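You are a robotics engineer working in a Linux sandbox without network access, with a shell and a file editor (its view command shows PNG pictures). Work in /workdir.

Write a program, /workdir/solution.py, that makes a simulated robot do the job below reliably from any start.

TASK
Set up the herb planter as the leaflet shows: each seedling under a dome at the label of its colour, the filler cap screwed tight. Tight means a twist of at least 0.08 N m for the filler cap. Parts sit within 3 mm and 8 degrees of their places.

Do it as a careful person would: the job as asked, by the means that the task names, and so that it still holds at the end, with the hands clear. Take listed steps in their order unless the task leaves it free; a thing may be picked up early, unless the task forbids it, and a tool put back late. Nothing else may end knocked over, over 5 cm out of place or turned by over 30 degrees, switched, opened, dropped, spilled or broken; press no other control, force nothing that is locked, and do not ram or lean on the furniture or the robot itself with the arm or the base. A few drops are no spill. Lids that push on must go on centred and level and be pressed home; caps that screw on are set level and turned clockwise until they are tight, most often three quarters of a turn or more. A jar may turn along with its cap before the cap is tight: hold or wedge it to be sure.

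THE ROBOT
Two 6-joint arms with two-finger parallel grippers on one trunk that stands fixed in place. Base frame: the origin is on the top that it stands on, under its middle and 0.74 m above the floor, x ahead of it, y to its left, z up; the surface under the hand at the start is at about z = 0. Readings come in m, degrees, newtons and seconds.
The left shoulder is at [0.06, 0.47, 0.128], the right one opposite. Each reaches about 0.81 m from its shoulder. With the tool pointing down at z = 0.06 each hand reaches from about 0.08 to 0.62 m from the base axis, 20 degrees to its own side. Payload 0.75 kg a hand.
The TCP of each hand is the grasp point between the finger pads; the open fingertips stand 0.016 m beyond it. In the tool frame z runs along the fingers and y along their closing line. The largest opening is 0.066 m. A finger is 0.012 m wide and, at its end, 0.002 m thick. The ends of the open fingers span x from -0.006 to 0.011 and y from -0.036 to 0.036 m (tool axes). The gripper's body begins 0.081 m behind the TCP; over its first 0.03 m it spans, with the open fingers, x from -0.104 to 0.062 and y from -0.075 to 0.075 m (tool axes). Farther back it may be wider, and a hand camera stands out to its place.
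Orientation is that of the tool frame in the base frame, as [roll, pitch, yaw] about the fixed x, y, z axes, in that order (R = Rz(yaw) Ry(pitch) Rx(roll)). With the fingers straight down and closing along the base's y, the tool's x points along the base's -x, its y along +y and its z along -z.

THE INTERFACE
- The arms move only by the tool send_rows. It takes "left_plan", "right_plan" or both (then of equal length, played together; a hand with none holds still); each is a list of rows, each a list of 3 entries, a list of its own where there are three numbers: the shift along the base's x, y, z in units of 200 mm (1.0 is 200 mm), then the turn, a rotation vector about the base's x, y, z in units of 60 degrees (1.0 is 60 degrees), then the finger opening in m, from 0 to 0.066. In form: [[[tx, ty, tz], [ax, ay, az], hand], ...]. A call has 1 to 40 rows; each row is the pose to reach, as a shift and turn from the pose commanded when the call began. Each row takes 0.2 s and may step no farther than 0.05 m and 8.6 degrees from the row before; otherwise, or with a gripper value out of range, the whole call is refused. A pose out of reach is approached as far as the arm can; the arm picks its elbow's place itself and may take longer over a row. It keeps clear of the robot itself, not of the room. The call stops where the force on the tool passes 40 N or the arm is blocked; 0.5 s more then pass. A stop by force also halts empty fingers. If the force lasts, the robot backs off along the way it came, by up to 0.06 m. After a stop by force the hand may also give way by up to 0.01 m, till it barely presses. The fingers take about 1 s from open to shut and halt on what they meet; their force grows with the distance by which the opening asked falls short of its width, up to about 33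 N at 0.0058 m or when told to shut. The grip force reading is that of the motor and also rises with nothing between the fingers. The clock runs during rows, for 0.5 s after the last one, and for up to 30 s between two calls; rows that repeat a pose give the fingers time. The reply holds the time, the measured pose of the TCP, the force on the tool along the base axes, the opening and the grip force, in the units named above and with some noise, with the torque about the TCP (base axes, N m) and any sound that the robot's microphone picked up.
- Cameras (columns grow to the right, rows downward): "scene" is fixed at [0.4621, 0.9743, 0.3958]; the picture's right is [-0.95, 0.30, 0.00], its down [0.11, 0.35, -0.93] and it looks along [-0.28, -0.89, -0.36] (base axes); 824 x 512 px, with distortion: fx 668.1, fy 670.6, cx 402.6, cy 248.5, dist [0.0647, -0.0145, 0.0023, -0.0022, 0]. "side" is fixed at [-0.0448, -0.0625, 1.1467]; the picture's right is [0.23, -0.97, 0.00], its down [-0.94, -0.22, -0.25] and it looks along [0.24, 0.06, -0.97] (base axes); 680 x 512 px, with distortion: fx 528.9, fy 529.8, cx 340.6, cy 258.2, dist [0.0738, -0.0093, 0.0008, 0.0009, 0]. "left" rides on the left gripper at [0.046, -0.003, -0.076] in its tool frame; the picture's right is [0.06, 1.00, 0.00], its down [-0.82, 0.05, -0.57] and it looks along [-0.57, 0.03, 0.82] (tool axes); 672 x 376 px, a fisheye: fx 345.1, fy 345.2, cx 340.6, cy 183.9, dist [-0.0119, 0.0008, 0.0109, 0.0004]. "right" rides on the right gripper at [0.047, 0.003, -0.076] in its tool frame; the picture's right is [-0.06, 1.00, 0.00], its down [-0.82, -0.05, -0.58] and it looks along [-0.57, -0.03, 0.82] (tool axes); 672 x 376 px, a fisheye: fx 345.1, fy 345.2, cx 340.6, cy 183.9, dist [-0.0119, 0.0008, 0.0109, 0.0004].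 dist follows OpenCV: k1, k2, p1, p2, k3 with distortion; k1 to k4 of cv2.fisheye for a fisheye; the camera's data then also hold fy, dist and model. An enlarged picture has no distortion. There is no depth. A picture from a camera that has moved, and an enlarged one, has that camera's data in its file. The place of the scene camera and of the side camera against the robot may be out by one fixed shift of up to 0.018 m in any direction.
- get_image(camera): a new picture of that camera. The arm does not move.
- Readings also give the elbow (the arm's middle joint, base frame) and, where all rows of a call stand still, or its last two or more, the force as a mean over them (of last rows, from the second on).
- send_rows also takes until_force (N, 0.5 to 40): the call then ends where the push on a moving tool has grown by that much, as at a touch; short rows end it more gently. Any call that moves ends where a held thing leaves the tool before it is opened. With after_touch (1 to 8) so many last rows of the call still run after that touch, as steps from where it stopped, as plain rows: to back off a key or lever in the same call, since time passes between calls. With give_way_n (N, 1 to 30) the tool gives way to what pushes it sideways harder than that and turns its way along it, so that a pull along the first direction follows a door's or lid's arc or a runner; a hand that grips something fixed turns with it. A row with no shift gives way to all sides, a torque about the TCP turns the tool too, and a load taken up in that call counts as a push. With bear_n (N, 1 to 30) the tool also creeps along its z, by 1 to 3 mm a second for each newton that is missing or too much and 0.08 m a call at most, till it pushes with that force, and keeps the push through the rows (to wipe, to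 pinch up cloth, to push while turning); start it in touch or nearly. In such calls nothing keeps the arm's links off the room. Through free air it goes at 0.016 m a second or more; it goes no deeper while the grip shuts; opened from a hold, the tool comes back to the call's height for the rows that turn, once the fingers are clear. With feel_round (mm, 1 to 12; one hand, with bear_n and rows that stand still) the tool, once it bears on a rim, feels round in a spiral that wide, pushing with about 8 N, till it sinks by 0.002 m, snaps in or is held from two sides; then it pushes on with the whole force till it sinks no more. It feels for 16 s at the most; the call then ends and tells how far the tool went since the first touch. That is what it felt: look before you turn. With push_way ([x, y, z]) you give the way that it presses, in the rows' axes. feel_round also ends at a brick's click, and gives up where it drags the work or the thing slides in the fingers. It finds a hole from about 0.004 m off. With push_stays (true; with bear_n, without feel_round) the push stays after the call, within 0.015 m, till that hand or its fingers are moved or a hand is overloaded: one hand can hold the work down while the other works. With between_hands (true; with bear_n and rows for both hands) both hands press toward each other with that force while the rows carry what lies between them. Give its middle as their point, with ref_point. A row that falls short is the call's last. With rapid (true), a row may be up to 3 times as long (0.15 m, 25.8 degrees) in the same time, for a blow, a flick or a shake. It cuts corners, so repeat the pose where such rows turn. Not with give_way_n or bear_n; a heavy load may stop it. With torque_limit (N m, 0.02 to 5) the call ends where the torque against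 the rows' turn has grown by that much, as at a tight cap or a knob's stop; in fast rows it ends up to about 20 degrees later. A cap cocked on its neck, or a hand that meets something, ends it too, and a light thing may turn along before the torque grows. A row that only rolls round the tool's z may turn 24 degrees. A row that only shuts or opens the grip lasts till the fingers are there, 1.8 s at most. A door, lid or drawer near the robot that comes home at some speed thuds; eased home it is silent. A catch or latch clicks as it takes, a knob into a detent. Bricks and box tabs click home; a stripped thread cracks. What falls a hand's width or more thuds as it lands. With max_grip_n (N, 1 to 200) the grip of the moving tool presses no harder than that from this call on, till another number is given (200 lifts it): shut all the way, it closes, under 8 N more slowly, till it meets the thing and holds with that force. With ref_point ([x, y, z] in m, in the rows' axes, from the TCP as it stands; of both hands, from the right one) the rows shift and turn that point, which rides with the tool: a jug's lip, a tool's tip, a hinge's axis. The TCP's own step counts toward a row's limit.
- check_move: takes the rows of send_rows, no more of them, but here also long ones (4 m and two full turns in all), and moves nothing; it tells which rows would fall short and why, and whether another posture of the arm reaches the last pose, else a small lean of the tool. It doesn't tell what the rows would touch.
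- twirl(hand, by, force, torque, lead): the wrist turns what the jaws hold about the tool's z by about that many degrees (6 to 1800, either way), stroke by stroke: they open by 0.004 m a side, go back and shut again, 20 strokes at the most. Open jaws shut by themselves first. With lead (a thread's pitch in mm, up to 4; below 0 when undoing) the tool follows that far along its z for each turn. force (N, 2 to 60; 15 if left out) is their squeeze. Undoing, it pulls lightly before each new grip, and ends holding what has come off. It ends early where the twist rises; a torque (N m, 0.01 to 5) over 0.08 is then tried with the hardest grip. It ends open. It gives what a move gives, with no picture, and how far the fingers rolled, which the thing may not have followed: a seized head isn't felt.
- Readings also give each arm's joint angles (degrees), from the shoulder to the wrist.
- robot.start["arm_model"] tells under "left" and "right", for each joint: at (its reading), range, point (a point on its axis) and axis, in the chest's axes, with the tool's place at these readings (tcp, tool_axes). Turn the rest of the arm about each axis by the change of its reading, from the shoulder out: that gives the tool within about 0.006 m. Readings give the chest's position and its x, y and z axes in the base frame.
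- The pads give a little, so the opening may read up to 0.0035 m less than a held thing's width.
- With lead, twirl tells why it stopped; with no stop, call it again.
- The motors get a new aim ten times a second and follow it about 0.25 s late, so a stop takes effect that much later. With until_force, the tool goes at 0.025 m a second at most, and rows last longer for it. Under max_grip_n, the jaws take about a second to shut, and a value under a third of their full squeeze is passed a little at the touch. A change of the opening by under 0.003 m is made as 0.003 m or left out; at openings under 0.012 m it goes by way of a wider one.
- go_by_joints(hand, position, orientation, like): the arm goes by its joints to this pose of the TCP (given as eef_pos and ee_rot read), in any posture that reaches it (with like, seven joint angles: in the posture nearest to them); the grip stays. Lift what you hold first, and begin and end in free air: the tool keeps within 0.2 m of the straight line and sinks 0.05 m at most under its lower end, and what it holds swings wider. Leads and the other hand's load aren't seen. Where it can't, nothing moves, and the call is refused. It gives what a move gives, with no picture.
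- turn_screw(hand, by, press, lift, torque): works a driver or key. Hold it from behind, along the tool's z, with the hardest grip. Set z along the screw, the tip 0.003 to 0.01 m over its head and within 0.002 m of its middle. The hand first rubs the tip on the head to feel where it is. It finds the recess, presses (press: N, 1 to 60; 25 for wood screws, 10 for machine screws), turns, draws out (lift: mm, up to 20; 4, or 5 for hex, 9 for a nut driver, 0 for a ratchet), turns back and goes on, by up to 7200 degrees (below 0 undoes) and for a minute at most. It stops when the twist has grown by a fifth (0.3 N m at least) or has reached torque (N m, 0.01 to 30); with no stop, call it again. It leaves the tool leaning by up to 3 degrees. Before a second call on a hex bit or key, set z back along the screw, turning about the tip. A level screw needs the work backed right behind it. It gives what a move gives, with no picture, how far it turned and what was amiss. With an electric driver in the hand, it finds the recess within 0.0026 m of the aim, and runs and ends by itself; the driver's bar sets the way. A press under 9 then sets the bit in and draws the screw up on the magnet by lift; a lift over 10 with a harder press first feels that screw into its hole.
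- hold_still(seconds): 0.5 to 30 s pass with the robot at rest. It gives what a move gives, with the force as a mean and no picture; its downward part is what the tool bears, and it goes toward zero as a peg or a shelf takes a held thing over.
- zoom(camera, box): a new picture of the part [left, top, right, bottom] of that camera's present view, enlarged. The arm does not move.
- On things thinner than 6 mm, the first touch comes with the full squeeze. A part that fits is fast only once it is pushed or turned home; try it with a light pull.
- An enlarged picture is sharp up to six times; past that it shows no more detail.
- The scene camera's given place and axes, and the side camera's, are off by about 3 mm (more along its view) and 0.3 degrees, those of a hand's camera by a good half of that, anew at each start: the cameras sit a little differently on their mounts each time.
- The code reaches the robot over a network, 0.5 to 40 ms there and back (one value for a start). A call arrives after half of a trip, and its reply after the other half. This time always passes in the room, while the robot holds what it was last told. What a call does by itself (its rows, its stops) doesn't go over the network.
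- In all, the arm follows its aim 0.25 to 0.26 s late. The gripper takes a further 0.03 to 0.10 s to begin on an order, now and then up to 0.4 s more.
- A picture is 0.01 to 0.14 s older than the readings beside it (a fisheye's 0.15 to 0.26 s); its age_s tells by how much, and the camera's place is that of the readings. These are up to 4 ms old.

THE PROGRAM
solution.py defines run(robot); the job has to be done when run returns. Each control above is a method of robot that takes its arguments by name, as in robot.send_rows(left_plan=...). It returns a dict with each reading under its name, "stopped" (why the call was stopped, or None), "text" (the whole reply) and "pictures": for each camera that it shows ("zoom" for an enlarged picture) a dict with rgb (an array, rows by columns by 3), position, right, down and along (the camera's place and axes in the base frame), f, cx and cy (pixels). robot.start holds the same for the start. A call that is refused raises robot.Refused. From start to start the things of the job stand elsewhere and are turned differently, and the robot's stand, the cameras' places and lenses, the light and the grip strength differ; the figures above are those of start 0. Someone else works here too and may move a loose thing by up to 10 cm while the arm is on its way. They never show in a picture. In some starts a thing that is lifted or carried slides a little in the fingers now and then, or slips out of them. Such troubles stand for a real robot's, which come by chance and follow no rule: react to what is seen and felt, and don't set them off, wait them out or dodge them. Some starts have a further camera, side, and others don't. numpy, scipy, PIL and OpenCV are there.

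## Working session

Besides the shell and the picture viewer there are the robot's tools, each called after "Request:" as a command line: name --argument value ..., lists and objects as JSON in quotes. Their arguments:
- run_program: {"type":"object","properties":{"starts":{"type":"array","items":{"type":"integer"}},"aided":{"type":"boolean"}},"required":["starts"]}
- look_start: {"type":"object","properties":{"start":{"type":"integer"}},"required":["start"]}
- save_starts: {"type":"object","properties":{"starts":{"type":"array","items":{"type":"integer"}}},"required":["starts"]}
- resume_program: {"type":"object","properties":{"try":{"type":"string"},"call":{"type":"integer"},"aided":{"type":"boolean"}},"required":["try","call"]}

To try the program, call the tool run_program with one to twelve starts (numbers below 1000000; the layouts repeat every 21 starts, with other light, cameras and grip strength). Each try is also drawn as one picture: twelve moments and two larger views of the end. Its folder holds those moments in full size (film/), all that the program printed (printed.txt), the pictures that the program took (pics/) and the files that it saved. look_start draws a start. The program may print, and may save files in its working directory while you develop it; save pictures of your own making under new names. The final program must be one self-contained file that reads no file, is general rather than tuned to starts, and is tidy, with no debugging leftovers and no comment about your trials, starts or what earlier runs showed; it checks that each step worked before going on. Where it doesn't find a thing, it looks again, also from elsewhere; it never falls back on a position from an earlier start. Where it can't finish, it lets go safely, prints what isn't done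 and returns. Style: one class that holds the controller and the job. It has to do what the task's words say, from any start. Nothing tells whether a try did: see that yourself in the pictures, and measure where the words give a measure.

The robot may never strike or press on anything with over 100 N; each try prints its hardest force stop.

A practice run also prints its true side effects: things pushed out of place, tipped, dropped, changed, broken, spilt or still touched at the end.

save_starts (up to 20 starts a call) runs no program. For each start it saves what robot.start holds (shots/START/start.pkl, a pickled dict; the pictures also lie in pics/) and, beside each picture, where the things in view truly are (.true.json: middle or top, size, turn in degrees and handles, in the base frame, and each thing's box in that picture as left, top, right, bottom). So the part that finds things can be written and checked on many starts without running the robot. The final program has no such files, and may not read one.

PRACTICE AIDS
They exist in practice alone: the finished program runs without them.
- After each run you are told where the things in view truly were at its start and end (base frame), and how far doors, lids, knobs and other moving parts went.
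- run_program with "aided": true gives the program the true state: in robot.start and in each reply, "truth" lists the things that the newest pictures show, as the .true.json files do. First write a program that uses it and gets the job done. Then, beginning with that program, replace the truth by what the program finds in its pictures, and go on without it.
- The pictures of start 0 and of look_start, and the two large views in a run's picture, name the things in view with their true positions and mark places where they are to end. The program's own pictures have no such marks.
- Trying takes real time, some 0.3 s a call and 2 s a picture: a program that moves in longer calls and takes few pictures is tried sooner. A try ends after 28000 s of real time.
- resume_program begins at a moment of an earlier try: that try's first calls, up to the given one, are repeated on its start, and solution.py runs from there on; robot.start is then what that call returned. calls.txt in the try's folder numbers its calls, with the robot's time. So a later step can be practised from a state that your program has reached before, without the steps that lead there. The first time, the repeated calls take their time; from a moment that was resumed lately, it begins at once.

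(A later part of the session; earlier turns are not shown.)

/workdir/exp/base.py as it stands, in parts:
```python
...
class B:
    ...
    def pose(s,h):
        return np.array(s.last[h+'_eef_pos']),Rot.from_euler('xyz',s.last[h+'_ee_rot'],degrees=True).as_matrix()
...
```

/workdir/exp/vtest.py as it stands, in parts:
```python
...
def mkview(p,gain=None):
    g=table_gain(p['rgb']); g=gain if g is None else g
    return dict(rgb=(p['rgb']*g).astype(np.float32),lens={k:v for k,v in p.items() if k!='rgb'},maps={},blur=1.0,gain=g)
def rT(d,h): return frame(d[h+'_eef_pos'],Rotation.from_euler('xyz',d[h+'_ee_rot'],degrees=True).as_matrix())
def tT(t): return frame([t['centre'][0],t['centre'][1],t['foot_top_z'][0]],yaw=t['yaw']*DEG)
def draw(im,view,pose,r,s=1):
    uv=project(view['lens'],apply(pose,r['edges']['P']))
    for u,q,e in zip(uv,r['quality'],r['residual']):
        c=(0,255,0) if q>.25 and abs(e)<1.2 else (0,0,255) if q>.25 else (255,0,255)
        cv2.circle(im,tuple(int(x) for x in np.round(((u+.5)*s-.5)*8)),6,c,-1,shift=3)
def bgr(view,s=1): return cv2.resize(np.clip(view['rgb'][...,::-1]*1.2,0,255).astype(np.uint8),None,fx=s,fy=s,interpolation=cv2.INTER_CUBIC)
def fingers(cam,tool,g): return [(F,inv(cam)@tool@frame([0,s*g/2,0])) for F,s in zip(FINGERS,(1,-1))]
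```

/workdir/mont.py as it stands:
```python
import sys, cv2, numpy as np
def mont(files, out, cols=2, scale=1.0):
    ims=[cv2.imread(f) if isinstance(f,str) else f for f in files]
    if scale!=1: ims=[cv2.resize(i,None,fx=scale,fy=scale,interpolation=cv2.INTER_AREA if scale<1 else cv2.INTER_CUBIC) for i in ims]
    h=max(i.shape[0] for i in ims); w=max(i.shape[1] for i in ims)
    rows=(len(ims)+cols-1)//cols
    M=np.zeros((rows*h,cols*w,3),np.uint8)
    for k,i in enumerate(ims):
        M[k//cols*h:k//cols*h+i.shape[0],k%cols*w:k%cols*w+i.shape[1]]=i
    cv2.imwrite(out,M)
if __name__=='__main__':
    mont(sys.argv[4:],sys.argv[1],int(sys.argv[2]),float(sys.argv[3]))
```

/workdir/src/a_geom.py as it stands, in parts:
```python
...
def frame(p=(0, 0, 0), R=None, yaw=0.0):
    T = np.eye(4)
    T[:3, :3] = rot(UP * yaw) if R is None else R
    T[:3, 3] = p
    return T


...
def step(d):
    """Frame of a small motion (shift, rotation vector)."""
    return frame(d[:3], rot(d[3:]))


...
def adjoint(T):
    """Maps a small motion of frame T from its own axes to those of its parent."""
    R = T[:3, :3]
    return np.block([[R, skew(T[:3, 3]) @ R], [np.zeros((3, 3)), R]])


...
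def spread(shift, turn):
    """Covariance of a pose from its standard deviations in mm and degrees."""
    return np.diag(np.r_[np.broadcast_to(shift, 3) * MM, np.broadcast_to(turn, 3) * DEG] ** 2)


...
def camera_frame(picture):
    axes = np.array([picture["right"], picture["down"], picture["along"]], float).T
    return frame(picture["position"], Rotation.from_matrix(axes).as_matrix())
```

```bash
cd /workdir && cat > exp/parts1.py <<'E'
exec(open('/workdir/exp/vtest.py').read())
import time
KIND={'planter tank':'tank','planter deck':'deck','level float':'float','planting cup':'cup','basil seedling':'green','shiso seedling':'purple','chive seedling':'yellow','seedling dome':'dome','lamp post':'post','lamp hood':'hood','filler cap':'cap','post holder':'stand','seedling holder':'tray'}
def truthT(t):
    T=tT(t)
    if t['name']=='lamp hood': T=T@frame([0,.0295,0])
    return T
if __name__=='__main__':
  run=sys.argv[1]; want=sys.argv[2].split(','); L=pickle.load(open(run+'/log.pkl','rb'))
  things=[(KIND[t['name']],truthT(t)) for t in L[0]['truth'] if t['name'] in KIND]
  gain=np.ones(3); ims=[]; 
  for i,d in enumerate(L):
    if 'left_eef_pos' in d: last=d
    if not d['pictures'] or i==0 or 'zoom' in d['tag']: continue
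    n=KIND[d['tag']]; h=list(d['pictures'])[0]
    v=mkview(d['pictures'][h],gain); gain=v['gain']
    if n not in want: continue
    cam=camera_frame(v['lens']); tool=rT(last,h); fg=fingers(cam,tool,.066)
    k=[j for j,t in enumerate(things) if t[0]==n][0]; W=things[k][1]
    t0=time.time(); pose=inv(cam)@W
    for C in (spread(6,3),spread(2,.7)):
        A=adjoint(inv(pose)); oth=[(SHAPES[a],pose@inv(W)@T) for j,(a,T) in enumerate(things) if j!=k]
        r=fit(v,SHAPES[n],pose,A@C@A.T,fg+oth); pose=pose@step(r['d'])
    im=bgr(v); draw(im,v,pose,r); print(n,h,'%.2f %d'%(r['share'],r['length']),'%.2fs'%(time.time()-t0),end=' | ')
    z=L[i+1]['pictures']['zoom']; vz=dict(rgb=(z['rgb']*gain).astype(np.float32),lens={k:v for k,v in z.items() if k!='rgb'},maps={},blur=1.5)
    camz=camera_frame(vz['lens']); X=inv(camz)@cam; pz=X@pose; A=adjoint(inv(pz))
    rz=fit(vz,SHAPES[n],pz,A@spread(2,.7)@A.T,[(a,X@b) for a,b in fg+oth]); p2=pz@step(rz['d'])
    print('%.2f %d'%(rz['share'],rz['length']),rz['d'][:3]/MM,rz['d'][3:]/DEG, 'camz %.1f'%((W@inv(pose))[2,3]*1e3-cam[2,3]*1e3),z['f'])
    imz=bgr(vz); draw(imz,vz,p2,rz); ims.append(imz)
  mont(ims,'tmp/a.png',3,float(sys.argv[3]) if len(sys.argv)>3 else 1.0)
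E
python3 exp/parts1.py runs/007_start0 cup,green
```

```text
cup left 0.81 61 0.57s | 0.84 134 [ 0.42 -0.18  0.71] [-0.79 -0.26  0.27] camz -6.2 772.5
cup left 0.48 40 0.51s | 0.42 61 [ 0.82  0.84  1.30] [ 0.50 -0.54 -0.23] camz 3.3 768.2
cup left 0.54 49 0.41s | 0.80 117 [ 0.34  1.70  7.68] [-0.98 -0.11  0.04] camz 3.5 766.2
green left 0.58 33 0.48s | 0.49 67 [-0.26 -0.38  0.85] [-0.48  0.11 -0.09] camz 5.2 772.5
green left 0.56 42 0.48s | 0.48 87 [ 0.31 -0.14  0.01] [ 0.41 -0.64  0.11] camz -6.9 763.9
green left 0.87 43 0.28s | 0.90 70 [ 0.06  0.66  0.14] [ 0.32 -0.08 -0.02] camz -0.2 785.5
```

View /workdir/tmp/a.png

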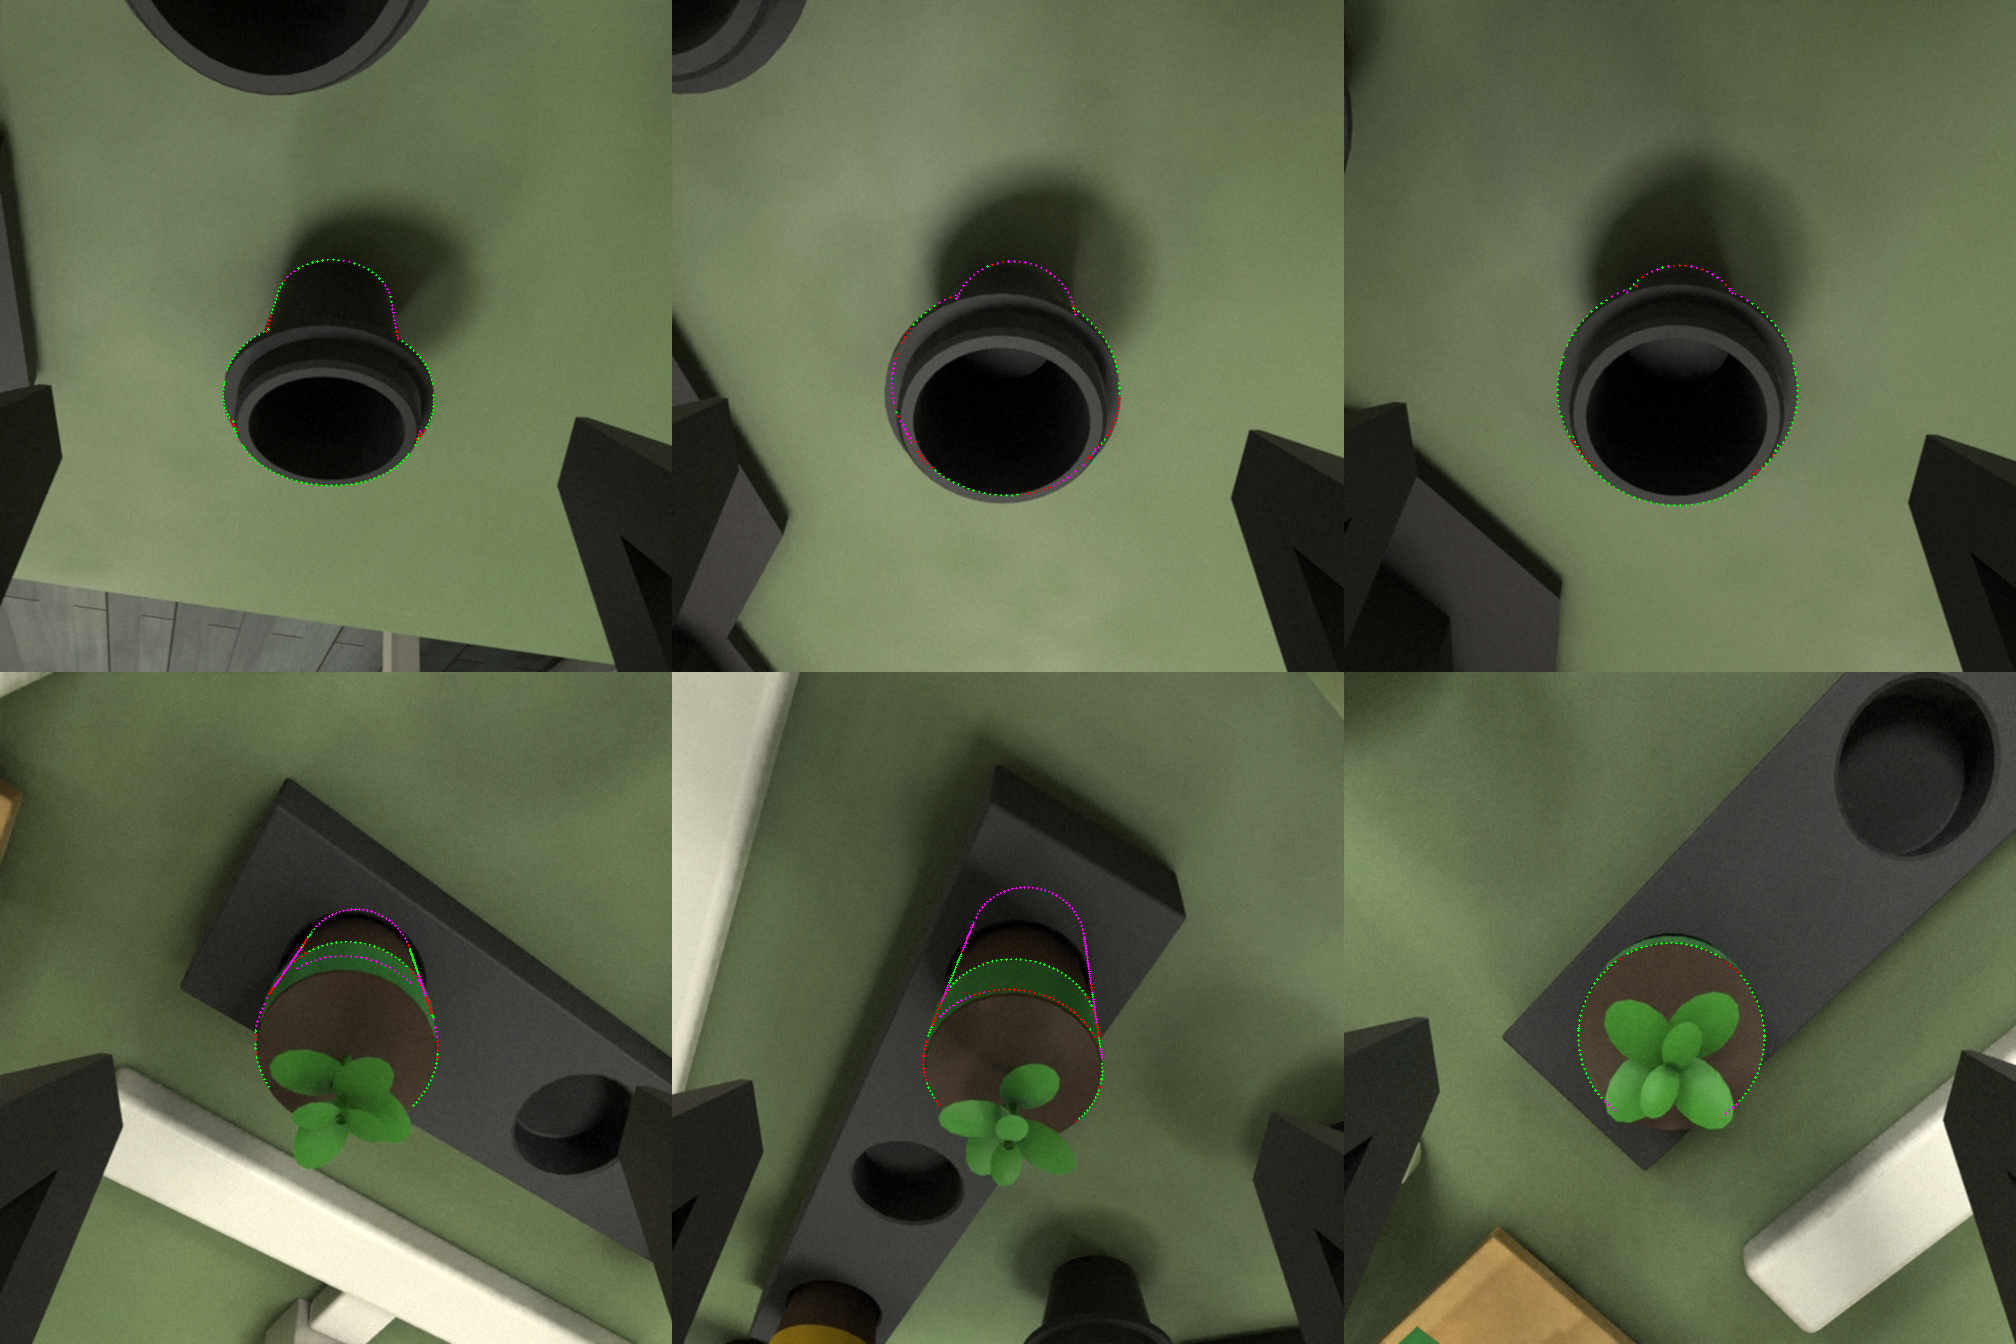

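```bash
cd /workdir && python3 exp/parts1.py runs/007_start0 dome,post
```

```text
dome right 1.00 41 0.65s | 0.88 99 [ 0.03  0.37  0.54] [-0.03  0.28  0.03] camz 8.1 756.6
dome right 0.88 58 0.59s | 0.79 109 [-0.98  0.52 -1.43] [-0.11  0.30 -0.04] camz 1.3 767.8
dome right 0.60 52 0.43s | 0.49 95 [-3.82 -3.71 -4.18] [-0.83  0.81  0.00] camz 2.6 786.7
post right 0.39 17 0.38s | 0.41 30 [-4.89  4.90 -0.41] [ 1.81  0.61  0.08] camz -1.4 783.4
post right 0.24 15 0.46s | 0.28 42 [ 0.45 -0.07 -0.05] [-0.01 -0.06  0.02] camz 3.0 768.9
post right 0.53 41 0.50s | 0.50 88 [ 0.15 -0.74  0.69] [-0.14 -0.19  0.04] camz 5.2 761.6
```

View /workdir/tmp/a.png

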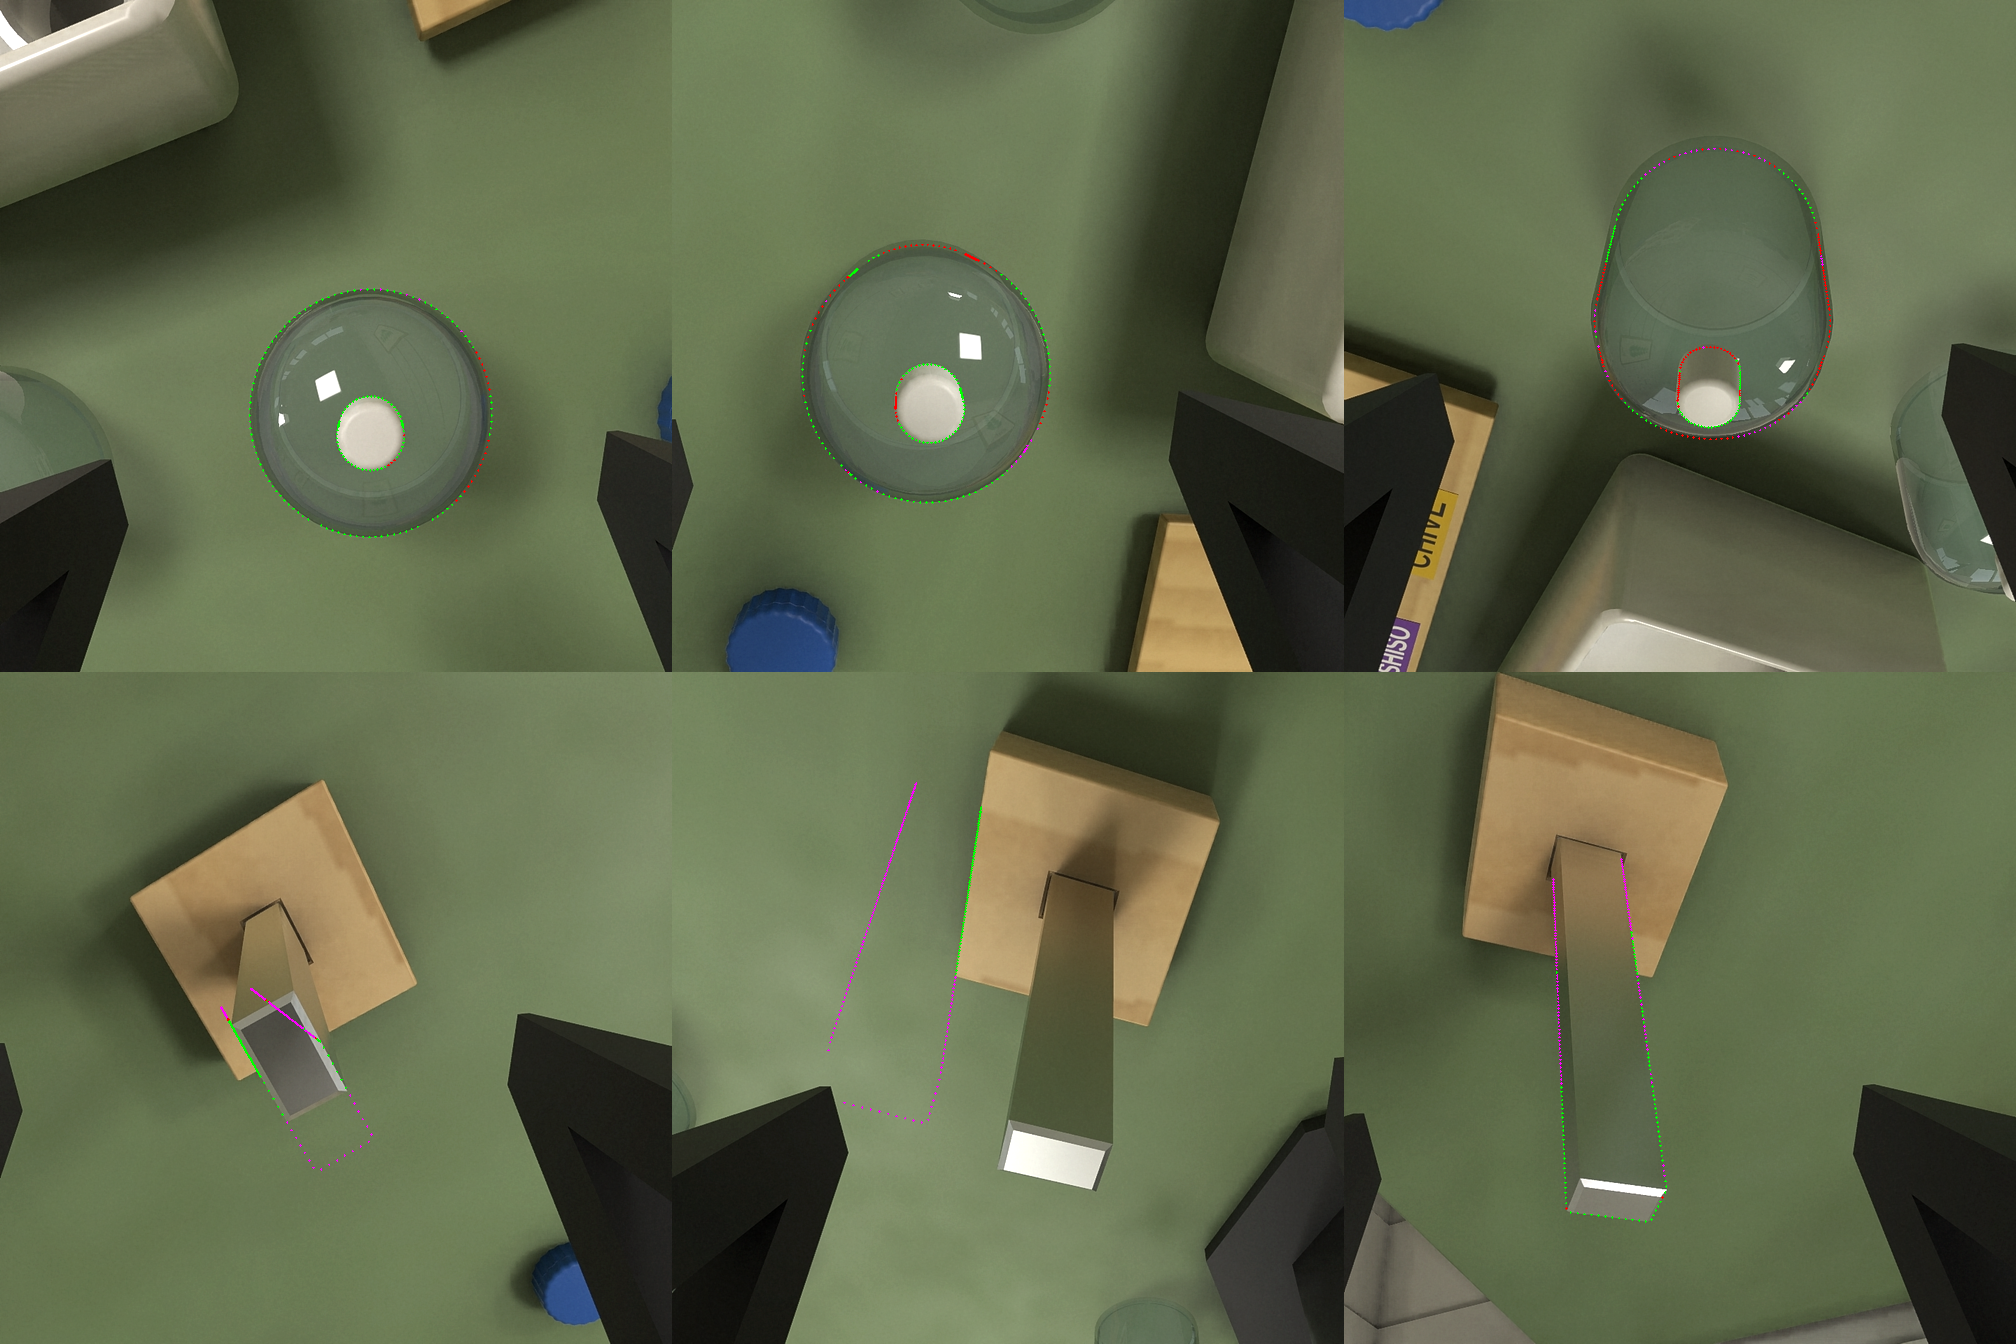

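```bash
cd /workdir && python3 exp/parts1.py runs/007_start0 hood,cap
```

```text
hood left 0.83 81 0.50s | 0.92 98 [-4.53 -4.65  6.53] [ 1.20  0.82 -0.66] camz 9.8 779.7
hood left 0.81 83 0.40s | 0.56 56 [-1.10  0.75 -1.83] [-0.08 -0.17  0.49] camz 12.4 768.2
hood left 0.99 146 0.40s | 0.98 86 [ 0.20 -0.61 -0.37] [-0.40 -0.15  0.08] camz -2.8 768.2
cap right 0.98 38 0.40s | 0.98 91 [-0.23  0.35  0.93] [ 0.06 -0.03  0.04] camz 8.1 757.0
cap right 0.99 37 0.40s | 0.99 90 [-0.02 -0.40  1.35] [-0.11  0.11 -0.04] camz 10.0 765.4
cap right 1.00 38 0.34s | 0.95 86 [ 0.57 -1.04 -0.74] [-0.05 -0.39 -0.14] camz 0.7 777.7
```

View /workdir/tmp/a.png

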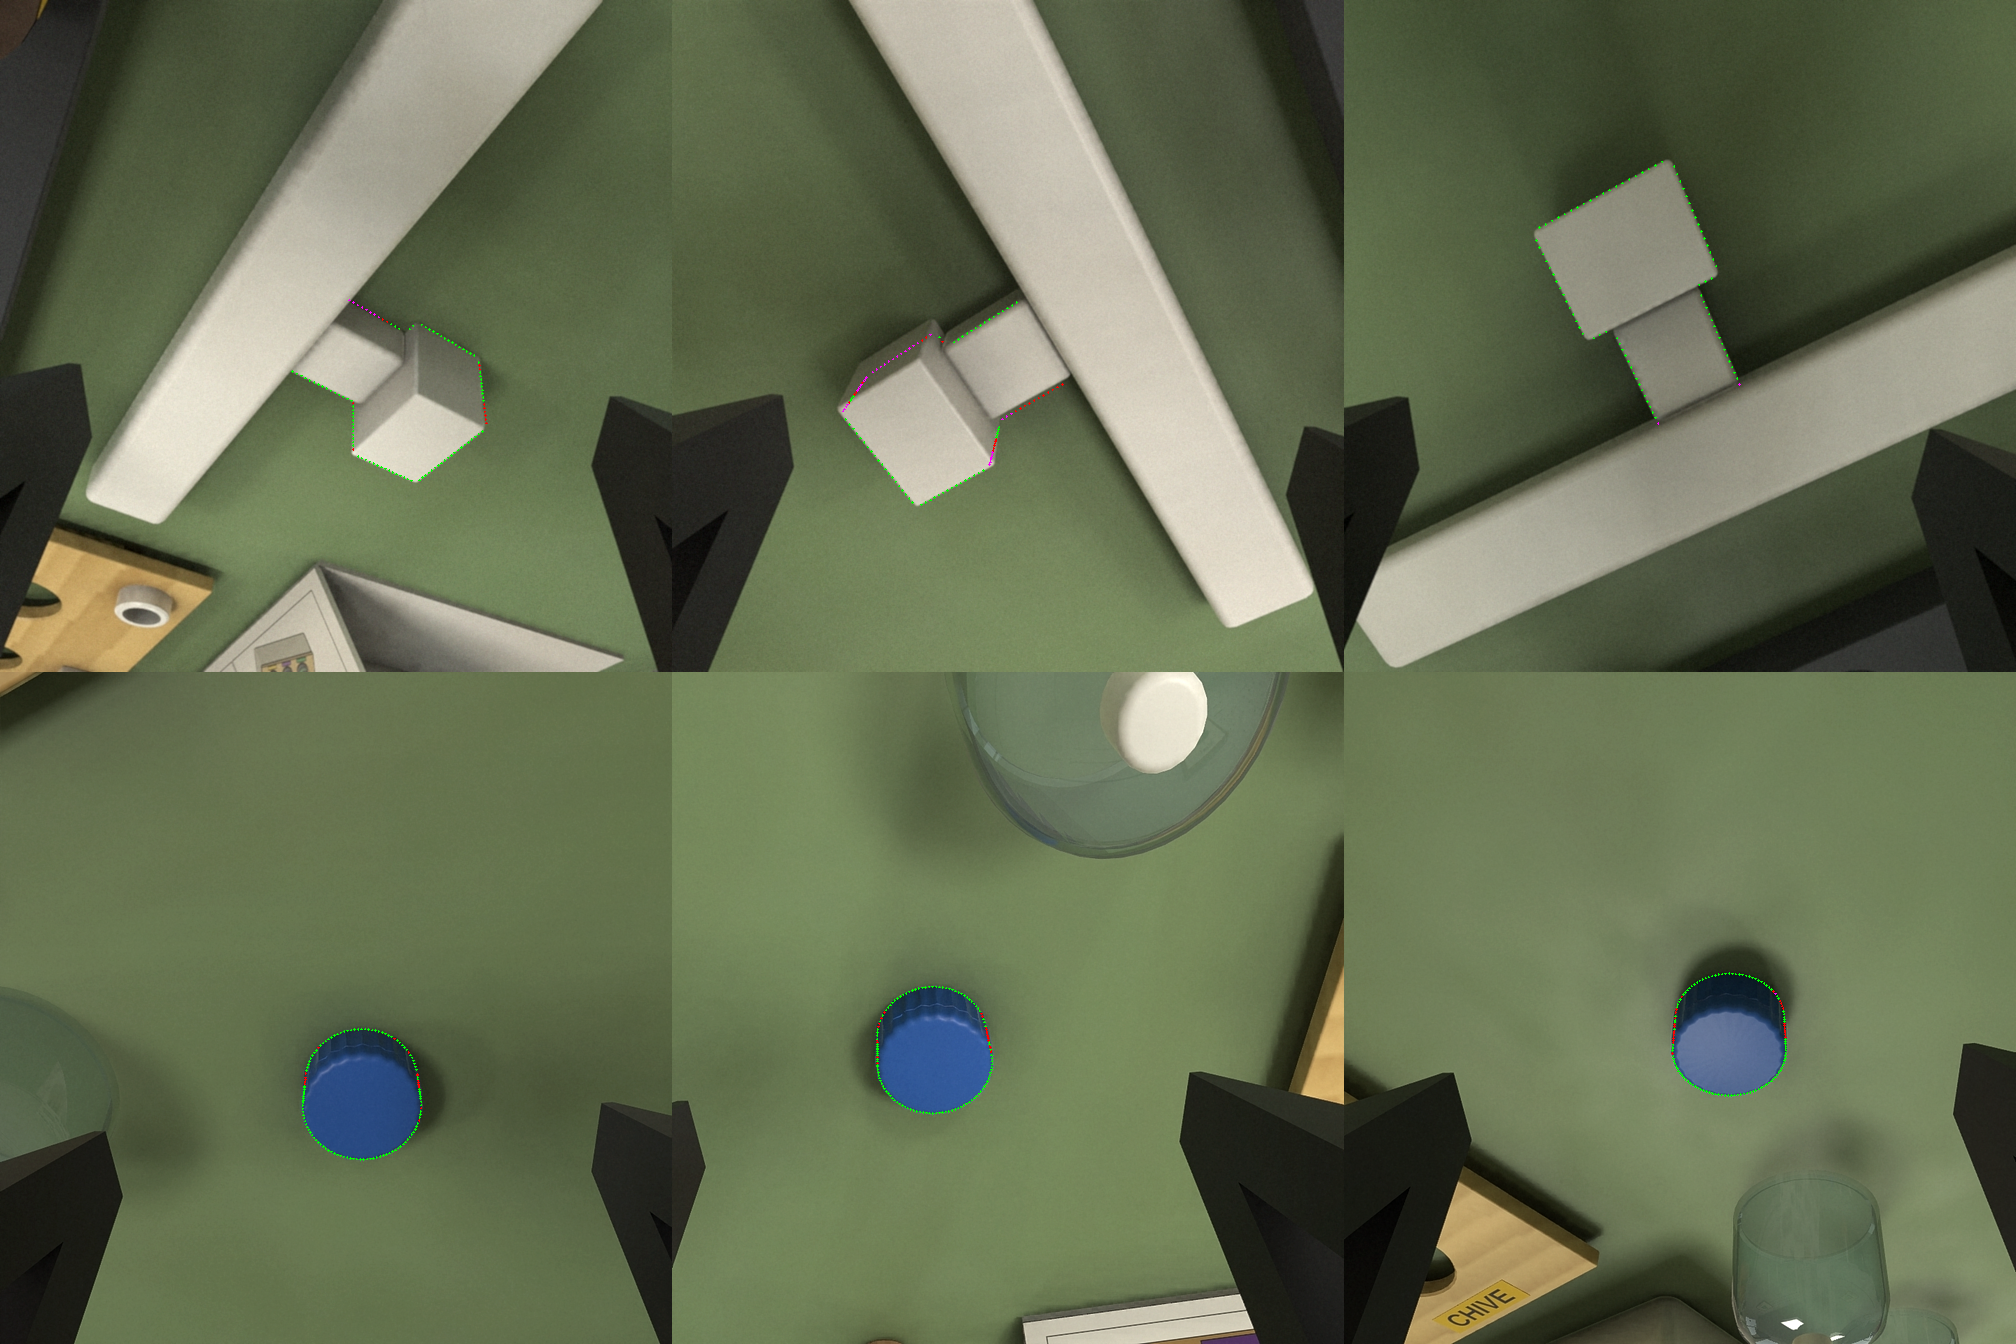

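```bash
cd /workdir && python3 exp/parts1.py runs/007_start16 deck 0.9; python3 - <<'E'
import json,glob
for s in range(20):
    j=json.load(open(glob.glob(f'/workdir/shots/{s}/pics/*scene.json')[0]))
    print(s,j['position'],end='; ')
E
```

```text
deck left 0.92 258 0.67s | 0.87 324 [ 0.16 -0.25 -0.63] [-0.12 -0.05  0.14] camz -8.6 797.5
deck left 0.91 162 0.63s | 0.80 210 [-0.37  0.38  0.51] [-0.07  0.15  0.03] camz 3.2 797.1
deck left 0.75 88 0.49s | 0.68 79 [ 1.22 -2.31  3.94] [-0.87  0.32  0.20] camz -4.9 751.7
deck right 0.99 229 0.54s | 0.92 176 [ 0.04  0.21  0.43] [ 0.36 -0.04  0.11] camz 2.6 768.6
deck right 0.91 168 0.62s | 0.88 265 [-0.40 -0.19  0.32] [ 0.09  0.07  0.00] camz 4.5 781.0
deck right 0.83 217 0.61s | 0.70 180 [ 0.02 -0.23  0.50] [ 0.07  0.14 -0.09] camz -1.5 787.9
deck right 0.92 164 0.56s | 0.84 169 [-0.08  0.91  0.12] [-0.34 -0.00 -0.01] camz 2.6 753.5
deck right 0.90 254 0.63s | 0.85 221 [-0.31 -0.32  0.57] [ 0.27 -0.06  0.05] camz 1.3 788.3
deck right 0.82 228 0.62s | 0.92 225 [ 0.83 -0.83 -0.80] [-0.47 -0.06 -0.10] camz -0.2 766.2
0 [0.4621, 0.9743, 0.3958]; 1 [-0.1601, 0.9901, 0.5369]; 2 [-1.0993, 1.1927, 0.7375]; 3 [0.5588, 0.9121, 0.4598]; 4 [-0.4022, 0.6913, 0.5736]; 5 [0.5124, 0.9596, 0.4001]; 6 [-0.2348, 1.2782, 0.5883]; 7 [0.2294, 0.8844, 0.4424]; 8 [0.1951, 1.275, 0.6022]; 9 [0.4156, 0.8933, 0.4622]; 10 [-0.3076, 0.7474, 0.4056]; 11 [0.579, 1.225, 0.7234]; 12 [0.6184, 0.9088, 0.4654]; 13 [0.6138, 1.1626, 0.6351]; 14 [0.628, 0.8747, 0.5386]; 15 [-0.0436, 1.0225, 0.4135]; 16 [-0.467, 0.6434, 0.5222]; 17 [0.0297, 0.9446, 0.515]; 18 [-0.2558, 0.8058, 0.4721]; 19 [0.478, 0.915, 0.4941]; 
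```

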